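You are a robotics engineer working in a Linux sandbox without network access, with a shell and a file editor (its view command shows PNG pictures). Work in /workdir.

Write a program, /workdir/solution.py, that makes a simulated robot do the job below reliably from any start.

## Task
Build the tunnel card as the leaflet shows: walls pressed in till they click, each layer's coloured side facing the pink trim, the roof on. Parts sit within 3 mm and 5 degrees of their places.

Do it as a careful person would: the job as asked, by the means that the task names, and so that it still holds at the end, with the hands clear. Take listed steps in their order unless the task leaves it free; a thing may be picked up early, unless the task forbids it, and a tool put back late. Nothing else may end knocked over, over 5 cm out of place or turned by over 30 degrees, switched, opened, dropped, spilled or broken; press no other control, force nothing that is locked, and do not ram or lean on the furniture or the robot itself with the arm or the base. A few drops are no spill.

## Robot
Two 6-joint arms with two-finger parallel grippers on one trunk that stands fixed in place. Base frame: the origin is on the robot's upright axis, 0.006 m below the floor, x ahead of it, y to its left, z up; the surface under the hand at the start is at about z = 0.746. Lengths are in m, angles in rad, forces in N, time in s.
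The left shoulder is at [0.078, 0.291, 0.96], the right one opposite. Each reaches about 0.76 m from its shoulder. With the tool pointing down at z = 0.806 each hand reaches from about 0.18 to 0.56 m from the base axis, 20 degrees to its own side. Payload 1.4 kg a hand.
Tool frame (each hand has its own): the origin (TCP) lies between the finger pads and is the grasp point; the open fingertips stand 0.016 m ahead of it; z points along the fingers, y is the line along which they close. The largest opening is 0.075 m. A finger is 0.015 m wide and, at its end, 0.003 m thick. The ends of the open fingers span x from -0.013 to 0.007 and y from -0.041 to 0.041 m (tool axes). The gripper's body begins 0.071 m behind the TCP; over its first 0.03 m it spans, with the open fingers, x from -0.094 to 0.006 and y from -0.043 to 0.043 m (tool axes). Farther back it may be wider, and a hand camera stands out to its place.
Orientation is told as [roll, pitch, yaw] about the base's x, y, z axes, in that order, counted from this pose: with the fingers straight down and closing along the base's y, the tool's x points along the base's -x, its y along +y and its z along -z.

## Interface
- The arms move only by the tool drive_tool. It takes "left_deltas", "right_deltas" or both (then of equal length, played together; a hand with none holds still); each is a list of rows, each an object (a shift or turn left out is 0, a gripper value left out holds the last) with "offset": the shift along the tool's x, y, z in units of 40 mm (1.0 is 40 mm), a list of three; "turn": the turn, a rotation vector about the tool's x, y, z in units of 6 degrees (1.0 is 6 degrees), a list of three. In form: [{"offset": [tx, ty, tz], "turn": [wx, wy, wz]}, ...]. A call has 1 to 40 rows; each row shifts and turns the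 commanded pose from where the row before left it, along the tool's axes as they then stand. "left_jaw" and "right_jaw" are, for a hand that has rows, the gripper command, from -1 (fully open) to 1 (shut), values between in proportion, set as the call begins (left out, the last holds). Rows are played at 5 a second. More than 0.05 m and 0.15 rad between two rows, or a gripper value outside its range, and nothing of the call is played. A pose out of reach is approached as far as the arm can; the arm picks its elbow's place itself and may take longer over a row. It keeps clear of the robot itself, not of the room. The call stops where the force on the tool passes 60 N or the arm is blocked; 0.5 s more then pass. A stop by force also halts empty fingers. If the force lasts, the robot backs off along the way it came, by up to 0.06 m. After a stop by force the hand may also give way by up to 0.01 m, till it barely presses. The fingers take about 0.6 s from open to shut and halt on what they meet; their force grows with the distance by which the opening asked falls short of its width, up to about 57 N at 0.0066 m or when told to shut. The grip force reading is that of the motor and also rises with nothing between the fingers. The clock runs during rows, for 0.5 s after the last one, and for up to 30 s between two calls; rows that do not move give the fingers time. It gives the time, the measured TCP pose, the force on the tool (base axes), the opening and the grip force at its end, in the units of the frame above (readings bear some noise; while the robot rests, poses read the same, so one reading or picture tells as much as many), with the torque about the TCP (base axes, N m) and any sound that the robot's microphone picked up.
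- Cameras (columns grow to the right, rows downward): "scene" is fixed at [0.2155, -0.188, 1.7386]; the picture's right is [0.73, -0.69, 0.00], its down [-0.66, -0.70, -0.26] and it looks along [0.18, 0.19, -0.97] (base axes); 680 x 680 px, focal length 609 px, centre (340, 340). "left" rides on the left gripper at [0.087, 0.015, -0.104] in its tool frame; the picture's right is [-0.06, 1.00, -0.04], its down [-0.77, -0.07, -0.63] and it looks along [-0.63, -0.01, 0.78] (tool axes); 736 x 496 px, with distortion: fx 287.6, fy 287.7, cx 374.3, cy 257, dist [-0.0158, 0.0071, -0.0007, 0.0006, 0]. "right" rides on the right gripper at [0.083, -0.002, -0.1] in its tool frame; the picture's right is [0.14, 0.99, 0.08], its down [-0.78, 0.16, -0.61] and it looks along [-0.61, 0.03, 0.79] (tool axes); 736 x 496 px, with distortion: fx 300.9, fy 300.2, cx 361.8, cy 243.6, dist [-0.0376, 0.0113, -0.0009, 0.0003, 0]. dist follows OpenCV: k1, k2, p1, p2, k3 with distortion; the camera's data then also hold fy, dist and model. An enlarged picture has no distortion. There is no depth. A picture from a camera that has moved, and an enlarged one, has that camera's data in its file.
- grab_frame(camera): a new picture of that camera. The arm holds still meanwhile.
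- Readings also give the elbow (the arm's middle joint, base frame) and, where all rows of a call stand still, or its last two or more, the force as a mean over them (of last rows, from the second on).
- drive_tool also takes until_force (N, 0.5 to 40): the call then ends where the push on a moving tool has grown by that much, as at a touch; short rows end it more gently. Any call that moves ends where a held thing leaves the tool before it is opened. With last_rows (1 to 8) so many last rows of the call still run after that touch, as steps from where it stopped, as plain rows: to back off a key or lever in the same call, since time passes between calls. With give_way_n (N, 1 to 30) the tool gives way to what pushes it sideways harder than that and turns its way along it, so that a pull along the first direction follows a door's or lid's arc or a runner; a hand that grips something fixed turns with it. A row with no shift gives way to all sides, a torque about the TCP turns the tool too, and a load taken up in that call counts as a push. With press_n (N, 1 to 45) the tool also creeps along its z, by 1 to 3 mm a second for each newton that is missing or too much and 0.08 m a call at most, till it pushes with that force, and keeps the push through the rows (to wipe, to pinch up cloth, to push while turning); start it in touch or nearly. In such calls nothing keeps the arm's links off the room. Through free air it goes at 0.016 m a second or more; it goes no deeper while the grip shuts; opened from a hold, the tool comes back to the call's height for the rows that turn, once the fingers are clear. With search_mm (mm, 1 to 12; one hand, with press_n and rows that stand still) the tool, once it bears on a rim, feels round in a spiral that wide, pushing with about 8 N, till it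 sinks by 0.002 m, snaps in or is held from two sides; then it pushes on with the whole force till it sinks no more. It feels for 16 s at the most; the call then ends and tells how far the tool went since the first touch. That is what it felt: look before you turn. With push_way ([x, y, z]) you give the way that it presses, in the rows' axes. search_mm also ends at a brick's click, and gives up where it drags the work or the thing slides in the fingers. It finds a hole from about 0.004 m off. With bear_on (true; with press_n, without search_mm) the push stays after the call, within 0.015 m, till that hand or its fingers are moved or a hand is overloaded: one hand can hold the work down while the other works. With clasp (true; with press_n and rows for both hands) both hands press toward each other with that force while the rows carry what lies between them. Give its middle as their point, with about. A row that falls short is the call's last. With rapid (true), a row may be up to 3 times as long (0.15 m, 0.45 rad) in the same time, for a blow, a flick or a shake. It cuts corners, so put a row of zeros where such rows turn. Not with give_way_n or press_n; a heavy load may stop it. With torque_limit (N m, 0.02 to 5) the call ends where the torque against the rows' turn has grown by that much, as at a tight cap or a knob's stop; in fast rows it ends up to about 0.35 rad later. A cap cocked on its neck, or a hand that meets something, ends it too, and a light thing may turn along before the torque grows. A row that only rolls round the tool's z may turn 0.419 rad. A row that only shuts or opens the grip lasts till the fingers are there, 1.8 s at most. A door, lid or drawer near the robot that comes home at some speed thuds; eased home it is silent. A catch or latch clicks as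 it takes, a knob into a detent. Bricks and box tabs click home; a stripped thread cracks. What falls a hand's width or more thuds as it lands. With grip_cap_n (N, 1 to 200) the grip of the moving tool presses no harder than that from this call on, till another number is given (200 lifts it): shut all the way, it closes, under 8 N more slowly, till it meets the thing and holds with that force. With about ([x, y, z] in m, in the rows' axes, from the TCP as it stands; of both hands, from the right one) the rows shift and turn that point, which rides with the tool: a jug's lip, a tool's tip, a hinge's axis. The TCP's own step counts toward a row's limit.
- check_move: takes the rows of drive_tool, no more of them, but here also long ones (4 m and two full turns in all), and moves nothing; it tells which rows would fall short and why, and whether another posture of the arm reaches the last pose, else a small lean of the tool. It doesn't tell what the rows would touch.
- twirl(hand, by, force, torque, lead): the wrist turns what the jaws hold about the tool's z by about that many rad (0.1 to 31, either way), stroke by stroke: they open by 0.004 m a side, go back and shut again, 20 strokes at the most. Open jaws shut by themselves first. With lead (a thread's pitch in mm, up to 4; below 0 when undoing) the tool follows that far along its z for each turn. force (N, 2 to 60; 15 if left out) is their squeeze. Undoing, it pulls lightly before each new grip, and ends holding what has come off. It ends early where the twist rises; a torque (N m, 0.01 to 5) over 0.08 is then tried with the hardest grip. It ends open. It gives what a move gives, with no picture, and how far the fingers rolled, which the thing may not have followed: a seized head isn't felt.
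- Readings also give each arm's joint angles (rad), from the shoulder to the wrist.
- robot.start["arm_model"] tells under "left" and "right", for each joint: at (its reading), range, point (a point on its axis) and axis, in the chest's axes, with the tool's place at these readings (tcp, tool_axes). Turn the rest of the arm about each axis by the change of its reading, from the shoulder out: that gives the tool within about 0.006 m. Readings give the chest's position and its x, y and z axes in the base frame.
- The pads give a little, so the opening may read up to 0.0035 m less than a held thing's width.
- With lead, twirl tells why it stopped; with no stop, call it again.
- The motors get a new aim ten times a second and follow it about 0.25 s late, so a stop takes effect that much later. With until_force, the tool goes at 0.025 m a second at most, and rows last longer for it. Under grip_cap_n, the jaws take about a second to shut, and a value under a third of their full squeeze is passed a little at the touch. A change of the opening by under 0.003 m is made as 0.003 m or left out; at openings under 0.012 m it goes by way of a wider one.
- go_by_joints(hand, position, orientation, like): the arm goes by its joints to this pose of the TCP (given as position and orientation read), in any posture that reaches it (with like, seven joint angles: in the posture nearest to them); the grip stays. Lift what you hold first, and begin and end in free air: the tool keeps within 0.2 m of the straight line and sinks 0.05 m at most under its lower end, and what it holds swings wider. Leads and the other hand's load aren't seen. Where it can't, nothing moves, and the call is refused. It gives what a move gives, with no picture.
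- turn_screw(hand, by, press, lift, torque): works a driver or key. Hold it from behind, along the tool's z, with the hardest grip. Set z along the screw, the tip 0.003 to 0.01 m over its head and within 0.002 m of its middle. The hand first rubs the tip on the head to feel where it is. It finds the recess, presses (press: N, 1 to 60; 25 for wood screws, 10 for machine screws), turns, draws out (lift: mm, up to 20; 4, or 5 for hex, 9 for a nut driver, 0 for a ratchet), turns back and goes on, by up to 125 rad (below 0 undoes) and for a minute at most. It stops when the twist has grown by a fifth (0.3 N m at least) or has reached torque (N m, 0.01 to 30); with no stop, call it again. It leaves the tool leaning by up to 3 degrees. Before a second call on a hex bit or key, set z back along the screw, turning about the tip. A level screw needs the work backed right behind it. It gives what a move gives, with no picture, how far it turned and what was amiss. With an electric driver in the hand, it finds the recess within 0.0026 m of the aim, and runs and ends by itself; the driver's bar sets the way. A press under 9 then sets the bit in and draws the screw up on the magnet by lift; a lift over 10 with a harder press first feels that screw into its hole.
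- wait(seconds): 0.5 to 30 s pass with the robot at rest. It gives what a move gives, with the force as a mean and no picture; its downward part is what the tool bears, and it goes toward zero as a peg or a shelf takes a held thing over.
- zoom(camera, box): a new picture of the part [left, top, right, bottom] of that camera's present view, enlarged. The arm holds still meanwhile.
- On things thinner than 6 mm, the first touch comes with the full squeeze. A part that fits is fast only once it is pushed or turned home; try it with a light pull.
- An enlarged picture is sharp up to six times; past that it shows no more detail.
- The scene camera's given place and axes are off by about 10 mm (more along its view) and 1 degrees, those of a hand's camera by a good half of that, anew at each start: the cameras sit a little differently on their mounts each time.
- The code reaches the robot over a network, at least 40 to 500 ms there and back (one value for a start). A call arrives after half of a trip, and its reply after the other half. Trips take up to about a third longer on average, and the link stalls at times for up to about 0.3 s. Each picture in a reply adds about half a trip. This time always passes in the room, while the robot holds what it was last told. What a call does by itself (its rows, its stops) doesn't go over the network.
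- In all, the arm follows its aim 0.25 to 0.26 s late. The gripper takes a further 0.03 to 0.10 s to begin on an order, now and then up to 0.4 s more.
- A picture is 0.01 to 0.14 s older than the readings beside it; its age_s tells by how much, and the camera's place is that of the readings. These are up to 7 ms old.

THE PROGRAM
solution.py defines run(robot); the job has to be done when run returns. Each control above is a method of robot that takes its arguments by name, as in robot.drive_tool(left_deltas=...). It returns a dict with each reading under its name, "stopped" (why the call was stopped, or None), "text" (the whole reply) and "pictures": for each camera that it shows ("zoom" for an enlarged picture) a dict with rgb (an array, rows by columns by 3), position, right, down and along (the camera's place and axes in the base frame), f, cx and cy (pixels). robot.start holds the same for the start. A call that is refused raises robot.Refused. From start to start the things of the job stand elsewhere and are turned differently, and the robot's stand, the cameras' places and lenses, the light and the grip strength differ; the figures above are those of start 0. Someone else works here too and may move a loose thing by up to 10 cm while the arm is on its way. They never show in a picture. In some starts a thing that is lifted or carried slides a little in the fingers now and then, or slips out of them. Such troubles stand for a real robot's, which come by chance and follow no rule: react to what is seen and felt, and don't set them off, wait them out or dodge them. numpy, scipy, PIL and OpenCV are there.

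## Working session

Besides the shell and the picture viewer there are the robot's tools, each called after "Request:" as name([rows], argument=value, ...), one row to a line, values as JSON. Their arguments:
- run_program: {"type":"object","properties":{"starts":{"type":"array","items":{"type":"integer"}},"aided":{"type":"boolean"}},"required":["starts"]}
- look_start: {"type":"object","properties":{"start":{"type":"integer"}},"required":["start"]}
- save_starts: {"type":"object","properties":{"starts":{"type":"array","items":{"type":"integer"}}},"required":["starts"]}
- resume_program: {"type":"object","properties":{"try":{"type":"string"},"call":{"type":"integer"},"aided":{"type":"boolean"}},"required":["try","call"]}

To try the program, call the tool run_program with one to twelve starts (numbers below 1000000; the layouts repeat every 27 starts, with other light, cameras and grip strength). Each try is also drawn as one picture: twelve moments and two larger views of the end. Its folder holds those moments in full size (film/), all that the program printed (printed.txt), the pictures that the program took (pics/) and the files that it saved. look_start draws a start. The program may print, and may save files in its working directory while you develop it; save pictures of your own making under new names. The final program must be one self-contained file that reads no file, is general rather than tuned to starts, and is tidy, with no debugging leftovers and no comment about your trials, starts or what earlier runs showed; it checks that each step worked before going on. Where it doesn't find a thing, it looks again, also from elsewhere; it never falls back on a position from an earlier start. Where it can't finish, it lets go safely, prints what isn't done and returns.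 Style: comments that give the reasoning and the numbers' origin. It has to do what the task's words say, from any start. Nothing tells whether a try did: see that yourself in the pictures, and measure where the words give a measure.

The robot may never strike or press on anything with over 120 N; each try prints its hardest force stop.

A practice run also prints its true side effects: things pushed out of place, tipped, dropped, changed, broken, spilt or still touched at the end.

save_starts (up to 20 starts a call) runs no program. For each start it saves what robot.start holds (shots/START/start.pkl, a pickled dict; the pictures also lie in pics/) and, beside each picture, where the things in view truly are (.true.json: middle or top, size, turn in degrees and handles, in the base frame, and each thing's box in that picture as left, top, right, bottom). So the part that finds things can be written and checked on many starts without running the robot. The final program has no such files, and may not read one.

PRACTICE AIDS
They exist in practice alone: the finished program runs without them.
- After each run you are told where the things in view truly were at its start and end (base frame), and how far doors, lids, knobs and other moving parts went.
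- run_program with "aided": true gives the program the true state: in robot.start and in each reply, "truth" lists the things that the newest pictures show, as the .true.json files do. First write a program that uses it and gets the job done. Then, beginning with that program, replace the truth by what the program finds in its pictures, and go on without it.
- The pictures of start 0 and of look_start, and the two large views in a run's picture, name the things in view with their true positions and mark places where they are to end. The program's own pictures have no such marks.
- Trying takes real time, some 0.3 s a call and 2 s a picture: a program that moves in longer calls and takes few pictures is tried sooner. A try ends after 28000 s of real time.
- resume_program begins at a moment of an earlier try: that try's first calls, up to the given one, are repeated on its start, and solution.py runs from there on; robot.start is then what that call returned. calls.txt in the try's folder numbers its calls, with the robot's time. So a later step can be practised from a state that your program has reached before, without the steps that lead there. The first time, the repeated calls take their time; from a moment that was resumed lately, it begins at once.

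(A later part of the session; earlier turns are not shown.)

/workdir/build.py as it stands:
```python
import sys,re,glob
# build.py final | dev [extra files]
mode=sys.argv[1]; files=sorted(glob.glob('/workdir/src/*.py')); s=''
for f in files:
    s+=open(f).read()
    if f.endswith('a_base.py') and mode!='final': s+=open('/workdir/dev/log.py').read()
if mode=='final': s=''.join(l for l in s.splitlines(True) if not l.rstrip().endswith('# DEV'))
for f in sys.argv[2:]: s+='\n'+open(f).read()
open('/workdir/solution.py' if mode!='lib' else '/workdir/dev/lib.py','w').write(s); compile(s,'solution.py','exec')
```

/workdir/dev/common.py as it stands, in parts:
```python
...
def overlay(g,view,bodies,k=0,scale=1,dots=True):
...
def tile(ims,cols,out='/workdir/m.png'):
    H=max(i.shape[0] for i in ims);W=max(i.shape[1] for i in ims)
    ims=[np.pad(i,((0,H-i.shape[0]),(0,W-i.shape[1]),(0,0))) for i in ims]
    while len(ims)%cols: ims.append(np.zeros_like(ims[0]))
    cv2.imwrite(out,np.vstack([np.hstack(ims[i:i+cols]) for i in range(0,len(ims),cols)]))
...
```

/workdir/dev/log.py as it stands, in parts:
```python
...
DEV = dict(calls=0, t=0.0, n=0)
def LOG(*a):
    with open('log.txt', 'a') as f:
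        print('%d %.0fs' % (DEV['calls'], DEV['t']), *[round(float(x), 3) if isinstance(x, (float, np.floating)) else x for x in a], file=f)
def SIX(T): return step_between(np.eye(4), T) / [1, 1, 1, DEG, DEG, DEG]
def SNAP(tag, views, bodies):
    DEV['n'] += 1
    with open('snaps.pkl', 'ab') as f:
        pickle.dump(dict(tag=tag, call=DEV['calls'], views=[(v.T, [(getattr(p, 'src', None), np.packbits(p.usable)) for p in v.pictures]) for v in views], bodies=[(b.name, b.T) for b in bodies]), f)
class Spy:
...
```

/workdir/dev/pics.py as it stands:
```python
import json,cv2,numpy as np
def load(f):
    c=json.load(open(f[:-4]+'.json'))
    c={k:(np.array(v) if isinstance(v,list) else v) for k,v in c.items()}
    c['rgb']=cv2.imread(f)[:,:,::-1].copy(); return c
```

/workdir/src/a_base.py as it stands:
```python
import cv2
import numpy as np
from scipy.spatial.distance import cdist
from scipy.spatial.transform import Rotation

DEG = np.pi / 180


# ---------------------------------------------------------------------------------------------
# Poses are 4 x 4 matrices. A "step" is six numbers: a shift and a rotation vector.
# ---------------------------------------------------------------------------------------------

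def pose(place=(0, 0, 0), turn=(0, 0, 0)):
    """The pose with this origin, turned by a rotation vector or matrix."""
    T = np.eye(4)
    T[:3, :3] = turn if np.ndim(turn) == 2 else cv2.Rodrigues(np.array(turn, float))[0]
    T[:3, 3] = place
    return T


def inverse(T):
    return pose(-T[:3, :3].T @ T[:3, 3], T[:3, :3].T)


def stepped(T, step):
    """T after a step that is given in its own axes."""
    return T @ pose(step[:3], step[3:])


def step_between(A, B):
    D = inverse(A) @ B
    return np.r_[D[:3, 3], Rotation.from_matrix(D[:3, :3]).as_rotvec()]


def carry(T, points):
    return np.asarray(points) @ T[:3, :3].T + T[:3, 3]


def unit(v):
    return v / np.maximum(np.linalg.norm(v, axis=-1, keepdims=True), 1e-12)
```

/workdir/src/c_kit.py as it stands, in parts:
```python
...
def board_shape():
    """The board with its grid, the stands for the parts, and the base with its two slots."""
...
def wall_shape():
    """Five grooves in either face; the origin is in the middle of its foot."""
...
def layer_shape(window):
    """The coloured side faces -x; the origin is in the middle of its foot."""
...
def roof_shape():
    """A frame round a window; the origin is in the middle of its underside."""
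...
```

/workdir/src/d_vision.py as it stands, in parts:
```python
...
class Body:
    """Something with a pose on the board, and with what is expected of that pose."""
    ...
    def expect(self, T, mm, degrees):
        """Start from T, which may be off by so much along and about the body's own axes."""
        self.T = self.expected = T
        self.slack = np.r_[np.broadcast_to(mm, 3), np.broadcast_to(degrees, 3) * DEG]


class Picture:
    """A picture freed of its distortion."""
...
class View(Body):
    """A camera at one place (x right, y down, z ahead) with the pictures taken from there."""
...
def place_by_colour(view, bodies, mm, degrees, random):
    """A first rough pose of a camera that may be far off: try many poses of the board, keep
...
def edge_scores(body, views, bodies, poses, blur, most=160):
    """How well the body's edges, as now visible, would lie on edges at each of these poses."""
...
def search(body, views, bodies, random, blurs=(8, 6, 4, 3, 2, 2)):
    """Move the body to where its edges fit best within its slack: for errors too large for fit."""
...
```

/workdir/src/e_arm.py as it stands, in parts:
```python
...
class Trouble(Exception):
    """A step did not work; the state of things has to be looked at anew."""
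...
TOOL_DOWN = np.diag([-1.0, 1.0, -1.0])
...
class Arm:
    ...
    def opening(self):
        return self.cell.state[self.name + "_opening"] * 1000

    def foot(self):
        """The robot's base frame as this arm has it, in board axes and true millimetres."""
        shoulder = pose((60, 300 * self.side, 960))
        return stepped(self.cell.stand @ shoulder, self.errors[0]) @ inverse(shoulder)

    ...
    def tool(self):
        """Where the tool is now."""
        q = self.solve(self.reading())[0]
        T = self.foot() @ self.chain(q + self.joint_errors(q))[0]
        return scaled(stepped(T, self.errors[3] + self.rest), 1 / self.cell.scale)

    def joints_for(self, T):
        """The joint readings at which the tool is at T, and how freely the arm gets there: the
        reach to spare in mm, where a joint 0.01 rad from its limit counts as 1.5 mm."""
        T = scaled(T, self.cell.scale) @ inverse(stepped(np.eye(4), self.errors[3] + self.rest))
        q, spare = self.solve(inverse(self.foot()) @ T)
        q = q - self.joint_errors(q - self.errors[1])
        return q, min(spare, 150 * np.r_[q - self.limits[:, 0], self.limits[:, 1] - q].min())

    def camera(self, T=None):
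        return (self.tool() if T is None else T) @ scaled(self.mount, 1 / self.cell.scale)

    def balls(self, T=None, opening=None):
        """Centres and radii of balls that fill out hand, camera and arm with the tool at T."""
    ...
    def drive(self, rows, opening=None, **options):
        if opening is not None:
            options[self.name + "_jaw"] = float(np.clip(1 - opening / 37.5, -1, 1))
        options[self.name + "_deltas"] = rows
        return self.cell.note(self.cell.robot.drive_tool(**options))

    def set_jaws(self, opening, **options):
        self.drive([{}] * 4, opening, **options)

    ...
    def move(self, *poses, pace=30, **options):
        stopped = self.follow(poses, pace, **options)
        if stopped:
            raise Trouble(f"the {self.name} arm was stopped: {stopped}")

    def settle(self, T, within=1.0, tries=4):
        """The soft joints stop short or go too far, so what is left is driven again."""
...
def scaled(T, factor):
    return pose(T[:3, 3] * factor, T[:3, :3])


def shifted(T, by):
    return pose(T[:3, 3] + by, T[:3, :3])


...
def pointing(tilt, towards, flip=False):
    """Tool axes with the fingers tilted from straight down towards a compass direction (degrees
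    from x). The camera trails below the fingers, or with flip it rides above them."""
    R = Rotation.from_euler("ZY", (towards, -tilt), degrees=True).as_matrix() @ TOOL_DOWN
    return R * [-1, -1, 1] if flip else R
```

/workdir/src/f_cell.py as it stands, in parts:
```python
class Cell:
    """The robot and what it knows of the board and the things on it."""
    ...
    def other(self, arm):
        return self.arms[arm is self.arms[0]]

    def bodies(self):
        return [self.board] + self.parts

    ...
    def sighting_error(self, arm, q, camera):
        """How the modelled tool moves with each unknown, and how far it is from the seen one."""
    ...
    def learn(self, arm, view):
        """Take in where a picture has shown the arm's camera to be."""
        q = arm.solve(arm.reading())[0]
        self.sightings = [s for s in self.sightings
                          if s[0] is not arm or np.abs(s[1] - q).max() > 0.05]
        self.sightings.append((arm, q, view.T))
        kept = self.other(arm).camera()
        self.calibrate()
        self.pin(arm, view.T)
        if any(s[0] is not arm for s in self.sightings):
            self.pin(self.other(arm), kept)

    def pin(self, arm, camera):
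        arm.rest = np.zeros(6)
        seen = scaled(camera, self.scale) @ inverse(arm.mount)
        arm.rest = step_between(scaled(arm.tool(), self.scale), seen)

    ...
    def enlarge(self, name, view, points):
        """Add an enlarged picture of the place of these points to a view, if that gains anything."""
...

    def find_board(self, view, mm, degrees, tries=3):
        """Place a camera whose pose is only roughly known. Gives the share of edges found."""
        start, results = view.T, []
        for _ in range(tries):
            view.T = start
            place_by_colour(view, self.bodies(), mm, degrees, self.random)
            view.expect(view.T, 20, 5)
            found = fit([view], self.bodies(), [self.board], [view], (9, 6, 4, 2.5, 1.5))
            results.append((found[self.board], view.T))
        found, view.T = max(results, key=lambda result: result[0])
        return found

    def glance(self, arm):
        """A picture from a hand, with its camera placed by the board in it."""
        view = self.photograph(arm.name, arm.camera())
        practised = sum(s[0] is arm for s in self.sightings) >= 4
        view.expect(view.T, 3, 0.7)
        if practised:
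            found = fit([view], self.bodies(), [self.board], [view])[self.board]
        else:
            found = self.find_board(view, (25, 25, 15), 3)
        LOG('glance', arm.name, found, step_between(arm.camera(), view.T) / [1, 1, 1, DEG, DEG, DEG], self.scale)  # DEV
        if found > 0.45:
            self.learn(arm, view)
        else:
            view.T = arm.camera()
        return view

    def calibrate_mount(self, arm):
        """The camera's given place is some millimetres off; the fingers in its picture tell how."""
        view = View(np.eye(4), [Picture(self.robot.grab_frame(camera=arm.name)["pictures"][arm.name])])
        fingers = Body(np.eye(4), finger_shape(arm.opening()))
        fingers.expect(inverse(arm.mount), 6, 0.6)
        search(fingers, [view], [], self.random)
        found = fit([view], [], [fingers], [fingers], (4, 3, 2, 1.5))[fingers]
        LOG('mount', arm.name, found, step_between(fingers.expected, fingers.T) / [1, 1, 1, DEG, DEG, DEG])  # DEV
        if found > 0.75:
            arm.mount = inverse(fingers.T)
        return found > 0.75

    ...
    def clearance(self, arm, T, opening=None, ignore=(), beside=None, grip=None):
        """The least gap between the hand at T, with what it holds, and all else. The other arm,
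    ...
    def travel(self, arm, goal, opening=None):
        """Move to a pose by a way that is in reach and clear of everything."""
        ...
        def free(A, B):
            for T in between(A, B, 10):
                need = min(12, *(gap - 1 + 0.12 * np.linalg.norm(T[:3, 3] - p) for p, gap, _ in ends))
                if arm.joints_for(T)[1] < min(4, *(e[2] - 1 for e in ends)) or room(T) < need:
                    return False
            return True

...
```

```bash
cd /workdir && mkdir -p old && mv a?.py old/ 2>/dev/null; cat > src/g_find.py <<'EOF'


# ---------------------------------------------------------------------------------------------
# Finding the board and the parts
# ---------------------------------------------------------------------------------------------

def viewpoint(arm, target, distance, tilt, towards):
    """The tool pose from which the target is seen 20 degrees off the fingers' direction, that
    is in the middle of the half of the picture that the fingers leave free."""
    T = pose(turn=pointing(tilt, towards))
    sight = T[:3, :3] @ (-np.sin(20 * DEG), 0, np.cos(20 * DEG))
    return shifted(T, np.array(target) - distance * sight - arm.camera(T)[:3, 3])


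def look_from(cell, arm, target, distance, tilt, towards, room=25):
    """Go to the free viewpoint nearest to the one wished for, and take a picture."""
    beside = cell.other(arm).balls()
    changes = cell.random.normal(size=(400, 3)) * np.linspace(0, 3, 400)[:, None]
    for change in sorted(changes, key=np.linalg.norm):
        T = viewpoint(arm, target, *((distance, tilt, towards) + change * (25, 8, 12)))
        if arm.joints_for(T)[1] > 12 and cell.clearance(arm, T, 75, beside=beside) > room:
            cell.travel(arm, T, 75)
            return cell.glance(arm)
    raise Trouble(f"no viewpoint for the {arm.name} arm")


def park(cell, arm):
    """Draw the arm back to its own side, out of the other one's way."""
    T = pose((270, 300 * arm.side, 990), pointing(10, -30 * arm.side))
    cell.travel(arm, scaled(arm.foot() @ T, 1 / cell.scale))


def survey(cell):
    """Look at each half of the board from several sides. This also shows how the arms err."""
    views = {}
    for arm in cell.arms:
        cell.calibrate_mount(arm)
        park(cell, arm)
    for arm in cell.arms:
        s = arm.side
        views[arm] = [look_from(cell, arm, (x, y * s, 0), distance, tilt, towards * s, room)
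                      for x, y, distance, tilt, towards, room in
                      ((-20, 80, 430, 15, -30, 110), (0, 200, 380, 5, 0, 90), (0, 30, 360, 25, -80, 70),
                       (0, 280, 350, 25, 20, 60), (40, 200, 340, 15, -45, 50))]
        park(cell, arm)
    return views


def hunt(cell, part, views, radius, degrees):
    """Look for a part all round where it was thought to be, standing on the same face."""
    start, leads = part.T, []
    patch = np.stack(np.meshgrid(*[np.arange(-24, 25, 3.0)] * 2, [0]), -1).reshape(-1, 3)
    marks = np.arange(-(radius // 50), radius // 50 + 1) * 50
    for x, y, yaw in np.stack(np.meshgrid(marks, marks, np.arange(-degrees, degrees + 1, 6)), -1).reshape(-1, 3):
        part.T = pose(start[:3, 3] + (x, y, 0), pose(turn=UP * yaw * DEG)[:3, :3] @ start[:3, :3])
        poses = np.tile(part.T, (len(patch), 1, 1))
        poses[:, :3, 3] += patch
        score = edge_scores(part, views, cell.bodies(), poses, 3)
        leads.append((score.max(), poses[score.argmax()]))
    results = []
    for score, T in sorted(leads, key=lambda lead: -lead[0])[:4]:
        part.expect(T, 3, 3)
        results.append((fit(views, cell.bodies(), [part], [part], (4, 2.5, 1.5))[part], part.T))
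        LOG('  hunt', part.name, score, results[-1][0], SIX(part.T))  # DEV
    found, part.T = max(results, key=lambda result: result[0])
    return found
EOF
python3 - <<'EOF'
import re
p='/workdir/src/f_cell.py'; s=open(p).read()
old=s[s.index("        practised = sum("):s.index("        LOG('glance'")]
new='''        found = 0
        if sum(s[0] is arm for s in self.sightings) >= 4:
            view.expect(view.T, 3, 0.7)
            found = fit([view], self.bodies(), [self.board], [view])[self.board]
        elif self.sightings:
            found = self.find_board(view, (25, 25, 15), 3)
        else:
            found = self.find_board(view, (45, 70, 20), (3, 3, 6), 5)
'''
s=s.replace(old,new); open(p,'w').write(s)
EOF
cat > dev/x1.py <<'EOF'
def lay_out(cell):
    for n,(x,y),w in zip(['teal','cream','purple','orange','pink'],LAYER_STANDS,['frame','oval','frame',None,'frame']):
        cell.parts.append(Body(pose((x,y,0)),layer_shape(w),n))
    for n,(x,y) in zip(['wallL','wallR'],WALL_STANDS): cell.parts.append(Body(pose((x,y,0)),wall_shape(),n))
    cell.parts.append(Body(pose(ROOF_STAND),roof_shape(),'roof'))
def run(robot):
    robot=Spy(robot)
    try:
        cell=Cell(robot); lay_out(cell)
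        t=time.process_time()
        views=survey(cell)
        LOG('cpu',time.process_time()-t, 'scale',cell.scale,SIX(inverse(cell.stand)))
        for a in cell.arms: LOG(a.name,a.errors*[[1,1,1,1e3,1e3,1e3],[1e3]*6,[1e3]*6,[1,1,1,1e3,1e3,1e3]])
        for s in cell.sightings: LOG(s[0].name,cell.sighting_error(*s)[1].ravel()*[1,1,1,1e3,1e3,1e3])
        SNAP('survey',sum(views.values(),[]),cell.bodies())
    except Exception: LOG(traceback.format_exc()); print(traceback.format_exc())
EOF
python3 build.py dev dev/x1.py
```

```text
(no output)
```

Request:
run_program(starts=[1,14])

```text
start 1: the program ran to its end; ended at 58 s after 26 calls; force stops 0; side effects: none; picture: runs/010_start1/film.png
truly, at the start (base frame, m): orange sky layer middle [0.352, -0.17, 0.783], turned -92.0 degrees; purple hill layer middle [0.526, 0.189, 0.776], turned -92.0 degrees; teal tree layer middle [0.358, 0.195, 0.778], turned -92.0 degrees; pink tulip layer middle [0.432, -0.173, 0.782], turned -92.0 degrees; cream window layer middle [0.438, 0.192, 0.784], turned -92.0 degrees; tunnel card roof middle [0.505, -0.21, 0.754], turned 113.0 degrees; white grooved wall middle [0.454, 0.286, 0.791], turned 77.0 degrees; white grooved wall middle [0.384, -0.291, 0.791], turned 88.0 degrees; tunnel card base middle [0.435, 0.01, 0.746], turned -92.0 degrees; blue project board middle [0.433, 0.01, 0.745], turned -92.0 degrees
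truly, at the end (base frame, m): orange sky layer middle [0.352, -0.17, 0.783], turned -92.0 degrees; purple hill layer middle [0.526, 0.189, 0.776], turned -92.0 degrees; teal tree layer middle [0.358, 0.195, 0.778], turned -92.0 degrees; pink tulip layer middle [0.432, -0.173, 0.782], turned -92.0 degrees; cream window layer middle [0.438, 0.192, 0.784], turned -92.0 degrees; tunnel card roof middle [0.505, -0.21, 0.754], turned 113.0 degrees; white grooved wall middle [0.454, 0.286, 0.791], turned 77.0 degrees; white grooved wall middle [0.384, -0.291, 0.791], turned 88.0 degrees; tunnel card base middle [0.435, 0.01, 0.746], turned -92.0 degrees; blue project board middle [0.433, 0.01, 0.745], turned -92.0 degrees

start 14: the program ran to its end; ended at 63 s after 26 calls; force stops 0; side effects: none; picture: runs/010_start14/film.png
truly, at the start (base frame, m): orange sky layer middle [0.449, -0.264, 0.786], turned -90.0 degrees; purple hill layer middle [0.607, 0.101, 0.779], turned -90.0 degrees; teal tree layer middle [0.44, 0.1, 0.781], turned -90.0 degrees; pink tulip layer middle [0.529, -0.263, 0.785], turned -90.0 degrees; cream window layer middle [0.522, 0.1, 0.787], turned -90.0 degrees; tunnel card roof middle [0.604, -0.302, 0.757], turned -65.0 degrees; white grooved wall middle [0.539, 0.22, 0.793], turned 90.0 degrees; white grooved wall middle [0.496, -0.355, 0.793], turned 93.0 degrees; tunnel card base middle [0.524, -0.081, 0.749], turned -90.0 degrees; blue project board middle [0.522, -0.081, 0.748], turned -90.0 degrees; beech feed block middle [0.443, 0.731, 0.763], turned -93.0 degrees; black bearing clamp middle [0.455, 0.779, 0.744], turned -86.0 degrees
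truly, at the end (base frame, m): orange sky layer middle [0.449, -0.264, 0.786], turned -90.0 degrees; purple hill layer middle [0.607, 0.101, 0.779], turned -90.0 degrees; teal tree layer middle [0.44, 0.1, 0.781], turned -90.0 degrees; pink tulip layer middle [0.529, -0.263, 0.785], turned -90.0 degrees; cream window layer middle [0.522, 0.1, 0.787], turned -90.0 degrees; tunnel card roof middle [0.604, -0.302, 0.757], turned -65.0 degrees; white grooved wall middle [0.539, 0.22, 0.793], turned 90.0 degrees; white grooved wall middle [0.496, -0.355, 0.793], turned 93.0 degrees; tunnel card base middle [0.524, -0.081, 0.749], turned -90.0 degrees; blue project board middle [0.522, -0.081, 0.748], turned -90.0 degrees
```

```bash
cd /workdir && cat runs/010_start1/log.txt runs/010_start14/log.txt; ls runs/010_start1 runs/010_start1/pics | head -60
cat > dev/snap.py <<'EOF'
# snap.py RUN [index|tag ...] [-k picture] : overlays of snapshots
import sys; sys.path.insert(0,'/workdir/dev')
from common import *
import subprocess
subprocess.run(['python3','/workdir/build.py','lib'])
import lib; g=vars(lib)
def records(f):
    out=[]
    with open(f,'rb') as h:
        while True:
            try: out.append(pickle.load(h))
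            except EOFError: return out
_sh={}
def shape(n):
    if n not in _sh:
        _sh[n]=lib.board_shape() if n=='board' else lib.wall_shape() if 'wall' in n else lib.roof_shape() if 'roof' in n else lib.layer_shape(None if 'orange' in n else 'oval' if 'cream' in n else 'frame')
    return _sh[n]
def restore(run,s):
    views=[]
    for T,pics in s['views']:
        P=[]
        for src_,us in pics:
            p=lib.Picture(load(f'{run}/pics/{src_}.png')); p.src=src_; p.usable=np.unpackbits(us)[:p.usable.size].reshape(p.usable.shape); P.append(p)
        views.append(lib.View(T,P))
    return views,[lib.Body(T,shape(n),n) for n,T in s['bodies']]
def rundir(r): return r if '/' in r else sorted(glob.glob('/workdir/runs/'+(r.replace('_','_start') if '_' in r else '*_start'+r)))[-1]
if __name__=='__main__':
    import argparse
    ap=argparse.ArgumentParser(); ap.add_argument('run'); ap.add_argument('idx',nargs='*',type=int); ap.add_argument('-k',type=int,default=-1); ap.add_argument('-s',type=float,default=1); ap.add_argument('-c',type=int,default=2); ap.add_argument('-v',type=int,nargs='*'); ap.add_argument('-raw',action='store_true')
    a=ap.parse_args(); run=rundir(a.run); S=records(run+'/snaps.pkl')
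    if not a.idx: print([(i,s['tag'],s['call']) for i,s in enumerate(S)]); sys.exit()
    ims=[]
    for i in a.idx:
        views,bodies=restore(run,S[i])
        for j,v in enumerate(views):
            if a.v and j not in a.v: continue
            im=overlay(g,v,[] if a.raw else bodies,a.k,a.s*736/v.pictures[a.k].size[0]); cv2.putText(im,f"{i} {S[i]['tag']} {v.pictures[a.k].src}",(5,15),0,0.5,(0,255,255),1); ims.append(im)
    tile(ims,min(a.c,len(ims)))
EOF
OMP_NUM_THREADS=1 python3 dev/snap.py 010_1 0 -s 0.65 -c 3
```

```text
1 0s mount left 0.918 [-2.51  5.18  7.1  -0.34  0.06  0.07]
1 0s travel left 0 [-197.92  312.5   250.  ]
3 2s mount right 0.952 [ 8.29  0.01 -8.01  0.08  0.35  0.18]
3 2s travel right 0 [-197.92 -312.5   250.  ]
4 5s travel left 0 [-137.02  145.12  264.01]
6 7s glance left 0.927 [ 0.49 28.24 15.07  0.99  2.67  3.62] 0.96
6 7s travel left 0 [-64.02 197.86 236.97]
8 12s glance left 0.936 [ 0.16  1.29 -2.71 -0.12 -0.11 -0.48] 0.951
8 12s travel left 0 [-24.12 154.48 186.49]
10 18s glance left 0.94 [-0.98 -0.03 -0.34 -0.09 -0.15 -0.36] 0.949
10 18s travel left 0 [-112.45  236.81  179.81]
12 25s glance left 0.939 [-0.97  0.9  -0.26  0.15 -0.17 -0.03] 0.955
12 25s travel left 0 [-19.53 256.53 190.12]
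14 30s glance left 0.899 [ 0.13  0.27  0.76 -0.22  0.11 -0.01] 0.958
14 30s travel left 0 [-172.79  287.08  260.39]
15 32s travel right 0 [-150.54 -153.49  277.12]
17 35s glance right 0.923 [ 8.24  4.71  3.02 -1.55  0.67 -2.44] 0.959
17 35s travel right 0 [ -78.37 -198.38  253.72]
19 39s glance right 0.944 [ 0.18  1.32 -1.44 -0.05  0.05  0.26] 0.961
19 39s travel right 0 [ -27.   -173.83  197.5 ]
21 44s glance right 0.957 [-0.39 -0.47 -0.32 -0.11  0.21  0.08] 0.961
21 44s travel right 0 [-130.31 -230.85  190.43]
23 51s glance right 0.472 [-46.59  14.39  28.16   2.9    9.21   1.46] 0.961
23 51s travel right 0 [ -30.66 -268.37  203.51]
25 56s glance right 0.295 [-0.17 -1.78  0.95  0.37 -0.38  0.32] 0.961
25 56s travel right 0 [-161.78 -330.95  261.59]
26 58s cpu 21.12 scale 0.961 [430.62  17.38 740.06   0.     0.08  -1.14]
26 58s left [[  0.59  -2.03  -0.31   4.45  -7.43  -0.48]
 [  5.32  -3.12   1.48  23.32  60.16 -27.6 ]
 [  0.    -0.59   0.07   0.43   0.99   0.  ]
 [  0.95  -0.03  -0.66  -2.07  -2.19   0.31]]
26 58s right [[ -0.58   2.03   0.42  -4.25  -5.62   1.89]
 [ 21.04  -3.96  -2.08 -12.12  17.54 -12.38]
 [  0.    -0.47  -0.02  -0.5   -0.26  -0.  ]
 [ -0.01   0.43   0.01   0.55  -1.27  -0.6 ]]
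26 58s left [-0.14 -0.24 -0.45  3.17 -2.37 -2.07]
26 58s left [ 0.04  0.65  0.3  -0.15 -0.92  0.47]
26 58s left [ 0.14  0.42 -0.11  0.52  1.33  1.21]
26 58s left [-0.22 -0.59  0.05 -1.18  0.85 -0.63]
26 58s left [ 0.19 -0.34  0.17 -1.44 -0.39  0.53]
26 58s right [ 0.    0.31 -0.31 -1.56 -1.85 -0.49]
26 58s right [-0.12  0.04  0.16  0.27  0.33 -1.2 ]
26 58s right [ 0.02 -0.12  0.14  0.52  0.68  1.39]
26 58s right [ 19.37 -31.22  -0.67  96.93  36.43 136.65]
1 0s mount left 0.878 [ 2.52 -0.23  8.97 -0.39 -0.09  0.3 ]
1 0s travel left 0 [-197.92  312.5   250.  ]
3 3s mount right 0.937 [ 3.34  6.09 -4.14  0.01 -0.04 -0.27]
3 3s travel right 0 [-197.92 -312.5   250.  ]
4 6s travel left 0 [-137.33  142.95  261.28]
6 8s glance left 0.742 [ 22.21 -61.82 -89.87  -2.49   0.43  -0.1 ] 0.96
6 8s travel left 0 [-80.7  197.32 231.73]
8 13s glance left 0.952 [-2.69  1.65 -1.46 -0.16  0.15  0.  ] 0.954
8 13s travel left 0 [-26.04 153.61 184.33]
10 19s glance left 0.943 [ 1.47 -1.76 -1.84 -0.1  -0.08 -0.11] 0.955
10 19s travel left 0 [-110.4   235.37  177.17]
12 26s glance left 0.921 [ 0.98  0.01 -0.32  0.17  0.    0.05] 0.954
12 26s travel left 0 [-20.03 254.12 186.97]
14 31s glance left 0.843 [-0.71  0.2   0.09 -0.27  0.07  0.  ] 0.954
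14 31s travel left 0 [-267.4   401.23  259.84]
15 34s travel right 0 [-149.38 -132.39  274.26]
17 36s glance right 0.856 [-3.1   2.91 -0.75  1.32 -0.71  2.68] 0.955
17 36s travel right 0 [ -67.37 -180.68  248.76]
19 40s glance right 0.924 [ 1.98  2.73 -1.94 -0.21  0.12 -0.06] 0.955
19 40s travel right 0 [ -42.34 -158.91  196.6 ]
21 46s glance right 0.934 [-0.45 -0.55 -0.68 -0.24 -0.   -0.05] 0.955
21 46s travel right 0 [-112.98 -218.33  189.55]
23 52s glance right 0.345 [-72.28  35.52  54.69   9.73  12.97   3.56] 0.955
23 52s travel right 0 [ -34.94 -247.63  200.58]
25 58s glance right 0.871 [ 0.57 -0.19  0.37 -0.11 -0.02  0.07] 0.955
25 58s travel right 0 [-255.64 -226.23  258.09]
26 62s cpu 22.754 scale 0.956 [518.42 -88.83 743.33  -0.03   0.04  -0.78]
26 62s left [[ -1.37   1.19   0.29   2.54  -3.36  -1.42]
 [ 15.82 -14.68   5.02 -27.95  -5.49  10.93]
 [  0.    -0.25   0.06   0.49   0.72   0.  ]
 [  0.87  -0.08  -0.44  -0.08  -3.09  -0.02]]
26 62s right [[  1.37  -1.19  -0.22   1.36  -2.57  -1.85]
 [-20.57  -7.55   5.48  36.82 -14.73  37.28]
 [  0.    -0.74   0.06  -0.05   0.21   0.  ]
 [  0.61   0.06  -0.23  -0.13  -2.12   0.3 ]]
26 62s left [ 0.14  0.09  0.16  0.39 -0.78 -0.91]
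26 62s left [-0.24 -0.44 -0.13  0.42 -1.32  0.06]
26 62s left [ 0.08  0.47 -0.11  1.19  1.45  0.  ]
26 62s left [-0.12  0.25 -0.14 -0.64  1.43  0.06]
26 62s left [ 0.08 -0.33  0.24 -1.53 -1.84  0.59]
26 62s right [ 0.25 -0.33 -0.17 -1.82  0.25 -2.69]
26 62s right [-0.17  0.33 -0.09  0.32  0.11 -0.02]
26 62s right [ 0.1  -0.29  0.19 -0.15  0.01  1.71]
26 62s right [-0.12  0.23  0.05  2.01 -0.83  0.83]
runs/010_start1:
calls.pkl
calls.txt
film
film.png
log.txt
pics
printed.txt
snaps.pkl
solution.py

runs/010_start1/pics:
000_left.json
000_left.png
000_right.json
000_right.png
000_scene.json
000_scene.png
001_left.json
001_left.png
003_right.json
003_right.png
007_left.json
007_left.png
010_left.json
010_left.png
013_left.json
013_left.png
016_left.json
016_left.png
019_left.json
019_left.png
022_right.json
022_right.png
025_right.json
025_right.png
028_right.json
028_right.png
031_right.json
031_right.png
033_right.json
033_right.pngTraceback (most recent call last):
  File "/workdir/dev/snap.py", line 34, in <module>
    views,bodies=restore(run,S[i])
                 ~~~~~~~^^^^^^^^^^
  File "/workdir/dev/snap.py", line 23, in restore
    p=lib.Picture(load(f'{run}/pics/{src_}.png')); p.src=src_; p.usable=np.unpackbits(us)[:p.usable.size].reshape(p.usable.shape); P.append(p)
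                  ~~~~^^^^^^^^^^^^^^^^^^^^^^^^^^
  File "/workdir/dev/pics.py", line 3, in load
    c=json.load(open(f[:-4]+'.json'))
                ~~~~^^^^^^^^^^^^^^^^
FileNotFoundError: [Errno 2] No such file or directory: '/workdir/runs/010_start1/pics/006_left.json'
```

View /workdir/m.png

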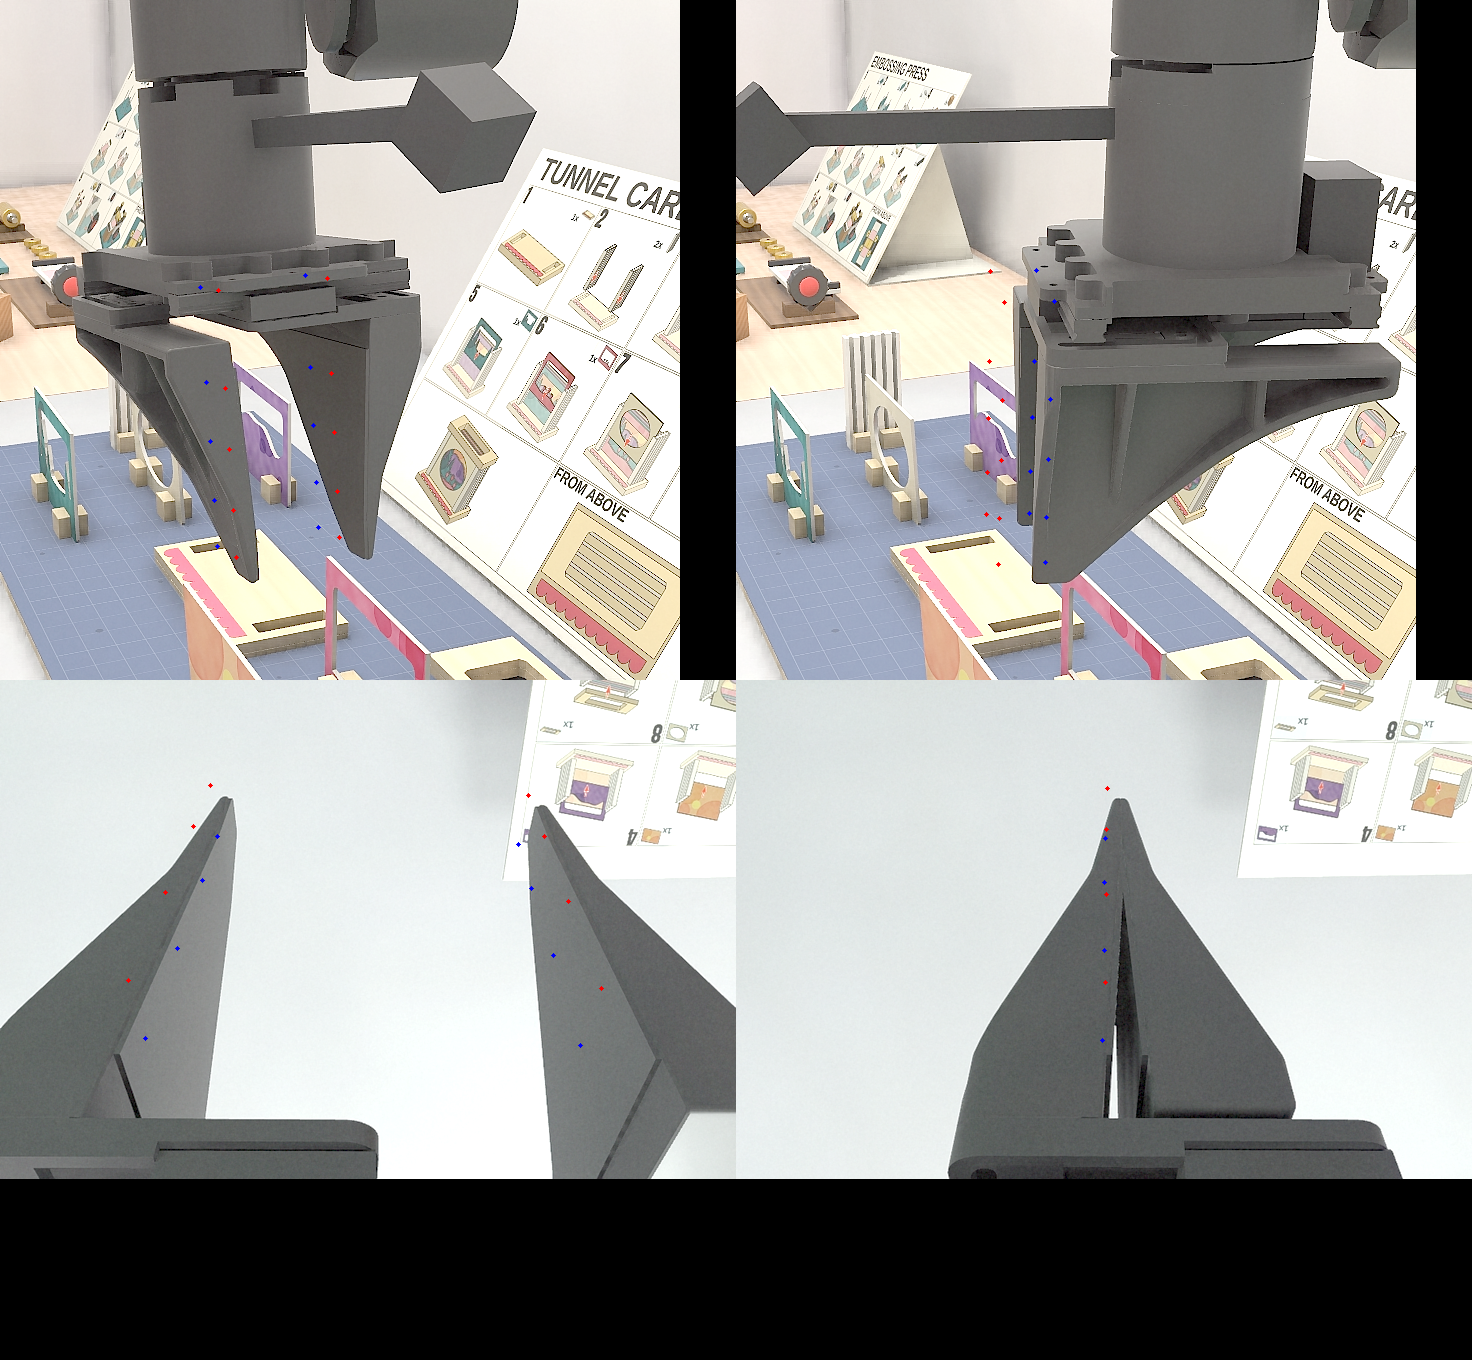

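```bash
cd /workdir && cut -c1-150 runs/010_start1/calls.txt | head -20; python3 - <<'EOF'
import pickle
f=open('/workdir/runs/010_start1/calls.pkl','rb')
for i in range(6):
    r=pickle.load(f)
    if i in (4,5): print(r[0],r[1],r[3])
EOF
```

```text
1 0.1 s grab_frame
2 2.4 s drive_tool
3 2.5 s grab_frame
4 4.7 s drive_tool
5 6.8 s drive_tool
6 6.9 s grab_frame
7 12.5 s drive_tool
8 12.6 s grab_frame
9 18.4 s drive_tool
10 18.5 s grab_frame
11 24.9 s drive_tool
12 25.0 s grab_frame
13 30.0 s drive_tool
14 30.1 s grab_frame
15 32.3 s drive_tool
16 34.6 s drive_tool
17 34.7 s grab_frame
18 38.8 s drive_tool
19 38.9 s grab_frame
20 44.5 s drive_tool
5 drive_tool {'stopped': None, 'text': "time: 6.8\nleft_position: [0.3286, 0.1373, 1.005]\nleft_orientation: [-0.007, -0.276, -0.525]\nleft_force: [0.2, -0.3, 0.8]\nleft_wrist_torque: [0.0, 0.05, -0.06]\nleft_opening: 0.075\nleft_grasp_force: 0.1\nleft_joint angles: [0.541, 0.073, 0.0, 1.639, 1.152, 1.569, 0.016]\nleft_elbow: [0.094, 0.2802, 1.2229]\nright_position: [0.273, -0.3006, 0.9923]\nright_orientation: [-0.007, -0.185, 0.522]\nright_force: [2.0, -0.1, 1.5]\nright_wrist_torque: [-0.02, -0.05, -0.02]\nright_opening: 0.075\nright_grasp_force: 0.1\nright_joint angles: [0.03, -0.229, 0.0, 1.962, 1.243, 1.491, -0.485]\nright_elbow: [0.0201, -0.3009, 1.2169]\nleft joints allow a turn about the tool's z of: [2.094, -2.094]\nchest position: [0.0001, -0.0, 0.96]\nchest axes: [[1.0, 0.0, 0.0], [0.0, 1.0, 0.0], [0.0, 0.0, 1.0]]", 'time': 6.8, 'left_position': [0.3286, 0.1373, 1.005], 'left_orientation': [-0.007, -0.276, -0.525], 'left_force': [0.2, -0.3, 0.8], 'left_wrist_torque': [0.0, 0.05, -0.06], 'left_opening': 0.075, 'left_grasp_force': 0.1, 'left_joint angles': [0.541, 0.073, 0.0, 1.639, 1.152, 1.569, 0.016], 'left_elbow':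 [0.094, 0.2802, 1.2229], 'right_position': [0.273, -0.3006, 0.9923], 'right_orientation': [-0.007, -0.185, 0.522], 'right_force': [2.0, -0.1, 1.5], 'right_wrist_torque': [-0.02, -0.05, -0.02], 'right_opening': 0.075, 'right_grasp_force': 0.1, 'right_joint angles': [0.03, -0.229, 0.0, 1.962, 1.243, 1.491, -0.485], 'right_elbow': [0.0201, -0.3009, 1.2169], "left joints allow a turn about the tool's z of": [2.094, -2.094], 'chest position': [0.0001, -0.0, 0.96], 'chest axes': [[1.0, 0.0, 0.0], [0.0, 1.0, 0.0], [0.0, 0.0, 1.0]]}
6 grab_frame {'stopped': None, 'text': 'taken', 'taken': ''}
```

```bash
cd /workdir && python3 - <<'EOF'
p='/workdir/dev/snap.py'; s=open(p).read()
s=s.replace("def restore(run,s):\n","""_map={}
def picfile(run,src_):
    if run not in _map:
        calls=[c[0] for c in records(run+'/calls.pkl') if c[1] in ('grab_frame','zoom')]
        files=sorted(glob.glob(run+'/pics/*.png'),key=lambda f:int(f.split('/')[-1].split('_')[0]))
        _map[run]=dict(zip(calls[::-1],files[::-1]))
    return _map[run][int(src_.split('_')[0])]
def restore(run,s):
""").replace("load(f'{run}/pics/{src_}.png')","load(picfile(run,src_))")
open(p,'w').write(s)
EOF
OMP_NUM_THREADS=1 python3 dev/snap.py 010_1 0 -s 0.65 -c 3 -v 0 2 3 4 5 6 7 8 9
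```

```text
(no output)
```

View /workdir/m.png

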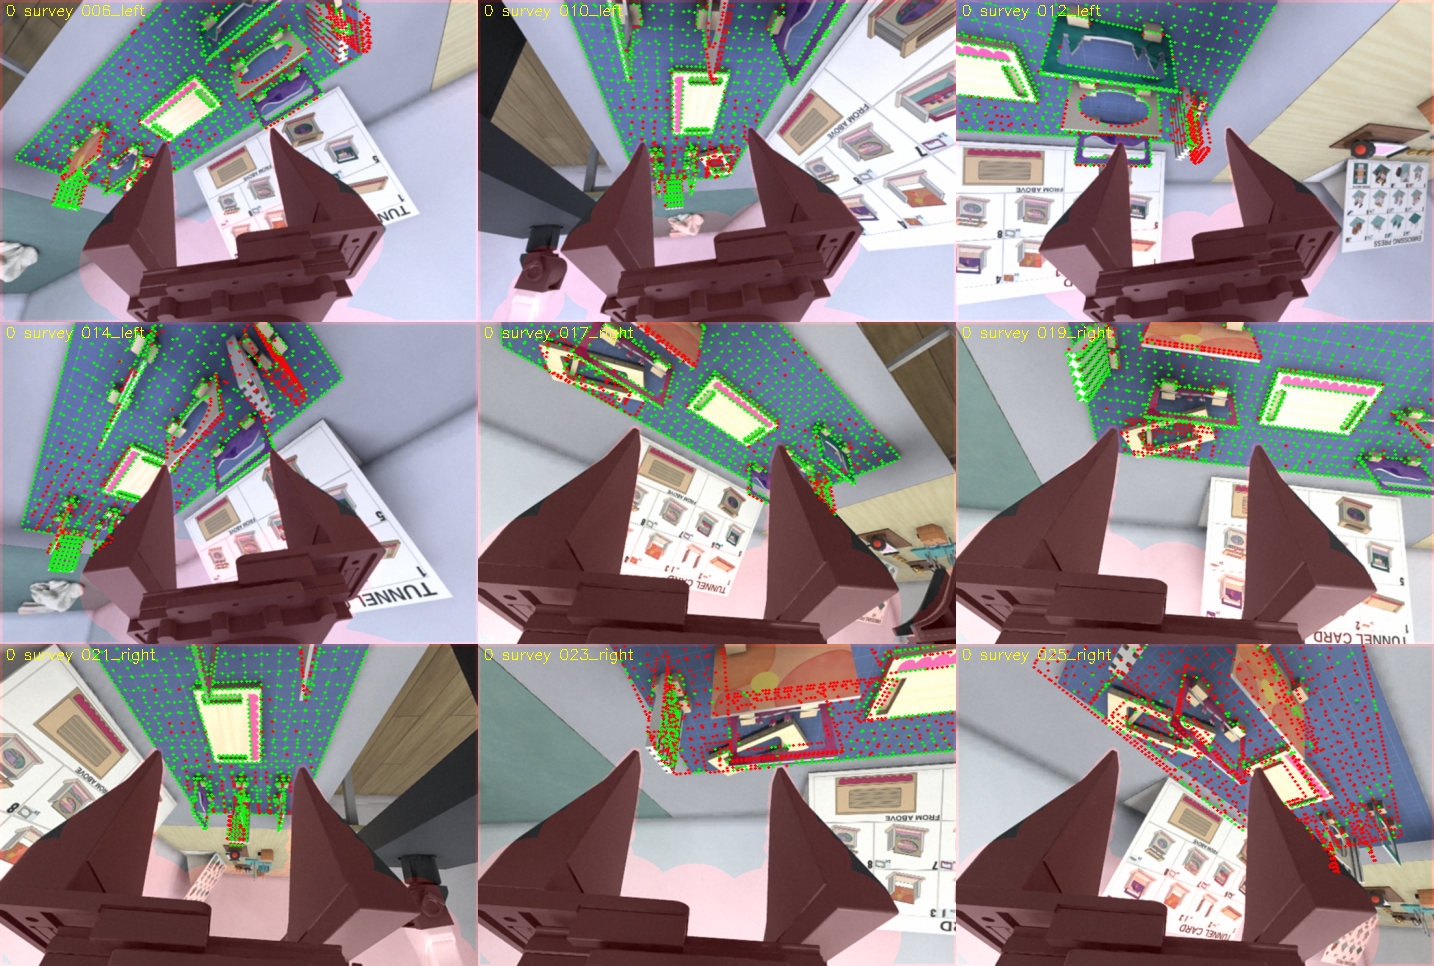

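```bash
cd /workdir && python3 - <<'EOF'
p='/workdir/src/f_cell.py'; s=open(p).read()
old=s[s.index("        found = 0\n        if sum("):s.index("    def calibrate_mount")]
new='''        if arm.sighted():
            view.expect(view.T, 2, 0.5)
            found = fit([view], self.bodies(), [self.board], [view])[self.board]
        elif self.sightings:
            found = self.find_board(view, (25, 25, 15), 3)
        else:
            found = self.find_board(view, (45, 70, 20), (3, 3, 6))
        LOG('glance', arm.name, found, step_between(arm.camera(), view.T) / [1, 1, 1, DEG, DEG, DEG], self.scale)  # DEV
        # A true fit finds over 0.7 of the edges; one that is a grid square off, under 0.56.
        if found > 0.62:
            self.learn(arm, view)
        else:
            view.T = arm.camera()
        return view

'''
s=s.replace(old,new)
old=s[s.index("    def find_board"):s.index("    def glance")]
new='''    def find_board(self, view, mm, degrees):
        """Place a camera whose pose is only roughly known. Gives the share of edges found."""
        start, results = view.T, [(0, view.T)]
        while len(results) < 7 and results[-1][0] < 0.8:
            view.T = start
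            place_by_colour(view, self.bodies(), mm, degrees, self.random)
            view.expect(view.T, 20, 5)
            found = fit([view], self.bodies(), [self.board], [view], (9, 6, 4, 2.5, 1.5))
            results.append((found[self.board], view.T))
        found, view.T = max(results, key=lambda result: result[0])
        return found

'''
s=s.replace(old,new)
s=s.replace("        if any(s[0] is not arm for s in self.sightings):","        if self.other(arm).sighted():")
open(p,'w').write(s)
p='/workdir/src/e_arm.py'; s=open(p).read()
s=s.replace('''    def foot(self):''','''    def sighted(self):
        return any(arm is self for arm, _, _ in self.cell.sightings)

    def foot(self):''')
open(p,'w').write(s)
EOF
cat > dev/x2.py <<'EOF'
def lay_out(cell):
    for n,(x,y),w in zip(['teal','cream','purple','orange','pink'],LAYER_STANDS,['frame','oval','frame',None,'frame']):
        cell.parts.append(Body(pose((x,y,0)),layer_shape(w),n))
    for n,(x,y) in zip(['wallL','wallR'],WALL_STANDS): cell.parts.append(Body(pose((x,y,0)),wall_shape(),n))
    cell.parts.append(Body(pose(ROOF_STAND),roof_shape(),'roof'))
def nudge(arm,shifts,**o):
    R=arm.tool()[:3,:3]
    return arm.drive([{'offset':(R.T@np.array(s,float)/40).tolist()} for s in shifts],**o)
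def show(tag,arm):
    st=arm.cell.state; n=arm.name
    LOG(tag,SIX(arm.held.T) if arm.held else arm.tool()[:3,3],'F',st[n+'_force'],'open',arm.opening(),st[n+'_grasp_force'],st[n+'_joint angles'])
def watch(cell,arm,part,tag,zone):
    views=[]
    for a in cell.arms:
        v=cell.glance(a); cell.enlarge(a.name,v,zone); v.expect(v.T,1,0.3); views.append(v)
    before=part.T
    part.expect(part.T,2,1.5)
    f=fit(views,cell.bodies(),[cell.board,part],views+[part])
    for a,v in zip(cell.arms,views): cell.pin(a,v.T)
    if arm.held: arm.grip=inverse(arm.tool())@part.T
    LOG('watch',tag,list(f.values()),SIX(part.T),'chg',SIX(inverse(before)@part.T),'tool in part',SIX(inverse(part.T)@arm.tool()@pose(turn=TOOL_DOWN)))
    SNAP(tag,views,cell.bodies())
def run(robot):
    robot=Spy(robot)
    try:
        cell=Cell(robot); lay_out(cell)
        views=survey(cell)
        t=time.process_time()
        for p in cell.parts[5:]:
            arm=cell.arms[int(p.T[1,3]<0)]
            LOG(p.name,hunt(cell,p,views[arm][1:],50,48 if p.name=='roof' else 18),time.process_time()-t)
        for p in cell.parts[:5]:
            arm=cell.arms[int(p.T[1,3]<0)]
            p.expect(p.T,(.5,4,.3),(.2,2,.5)); search(p,views[arm],cell.bodies(),cell.random,(4,3,2))
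            LOG(p.name,fit(views[arm],cell.bodies(),[p],[p],(2.5,1.5))[p],SIX(p.T),time.process_time()-t)
        SNAP('survey',sum(views.values(),[]),cell.bodies())
        arm=cell.arms[0]; part=cell.parts[5]; goal=pose((SLOT_X,SLOT_Y,SLOT_FLOOR)); ob=cell.other(arm)
        for tilt in range(10,60,5):
            G=pose((-3,0,92),pointing(tilt,0))
            if min(arm.joints_for(shifted(T@G,(0,0,h)))[1] for T in (part.T,goal) for h in (0,60))>25: break
        LOG('tilt',tilt)
        cell.travel(arm,shifted(part.T@G,(0,0,50)),34)
        v=cell.glance(arm); part.expect(part.T,(2,2,.3),(.3,.3,1)); LOG(fit([v],cell.bodies(),[part],[part])[part],SIX(part.T)); SNAP('pre',[v],cell.bodies())
        arm.move(shifted(part.T@G,(0,0,35)),part.T@G,pace=10); arm.settle(part.T@G); show('at',arm)
        arm.set_jaws(0); arm.held,arm.grip=part,inverse(arm.tool())@part.T; show('closed',arm)
        arm.move(shifted(arm.tool(),(0,0,35)),pace=6); show('lifted',arm)
        v=cell.glance(arm); part.expect(part.T,2,2); LOG(fit([v],cell.bodies(),[part],[part])[part],SIX(part.T)); SNAP('lift',[v],cell.bodies())
        arm.grip=inverse(arm.tool())@part.T
        test=pose((10,40,16))
        cell.travel(arm,shifted(test,(0,0,15))@inverse(arm.grip))
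        look_from(cell,ob,(10,50,40),270,35,60)
        arm.move(test@inverse(arm.grip),pace=6)
        zone=carry(goal,part.shape.hull)
        watch(cell,arm,part,'hover',zone)
        for i in range(10):
            nudge(arm,[(0,0,-2),(0,0,0),(0,0,0),(0,0,0)]); show('down%d'%i,arm)
        watch(cell,arm,part,'pressed',zone)
        nudge(arm,[(0,0,0)]*15); show('hold',arm)
        for i in range(4):
            nudge(arm,[(0,2,0),(0,0,0),(0,0,0),(0,0,0)]); show('side%d'%i,arm)
        for i in range(6):
            nudge(arm,[(0,0,4),(0,0,0),(0,0,0),(0,0,0)]); show('up%d'%i,arm)
        hover=shifted(goal,(0,0,11))
        for i in range(2):
            arm.settle(hover@inverse(arm.grip),0.5,6); show('settled',arm); watch(cell,arm,part,'hover',zone)
        for i in range(14):
            nudge(arm,[(0,0,-2),(0,0,0),(0,0,0),(0,0,0)]); show('down%d'%i,arm)
        watch(cell,arm,part,'pressed',zone)
    except Exception: LOG(traceback.format_exc()); print(traceback.format_exc())
EOF
python3 build.py dev dev/x2.py
```

```text
(no output)
```

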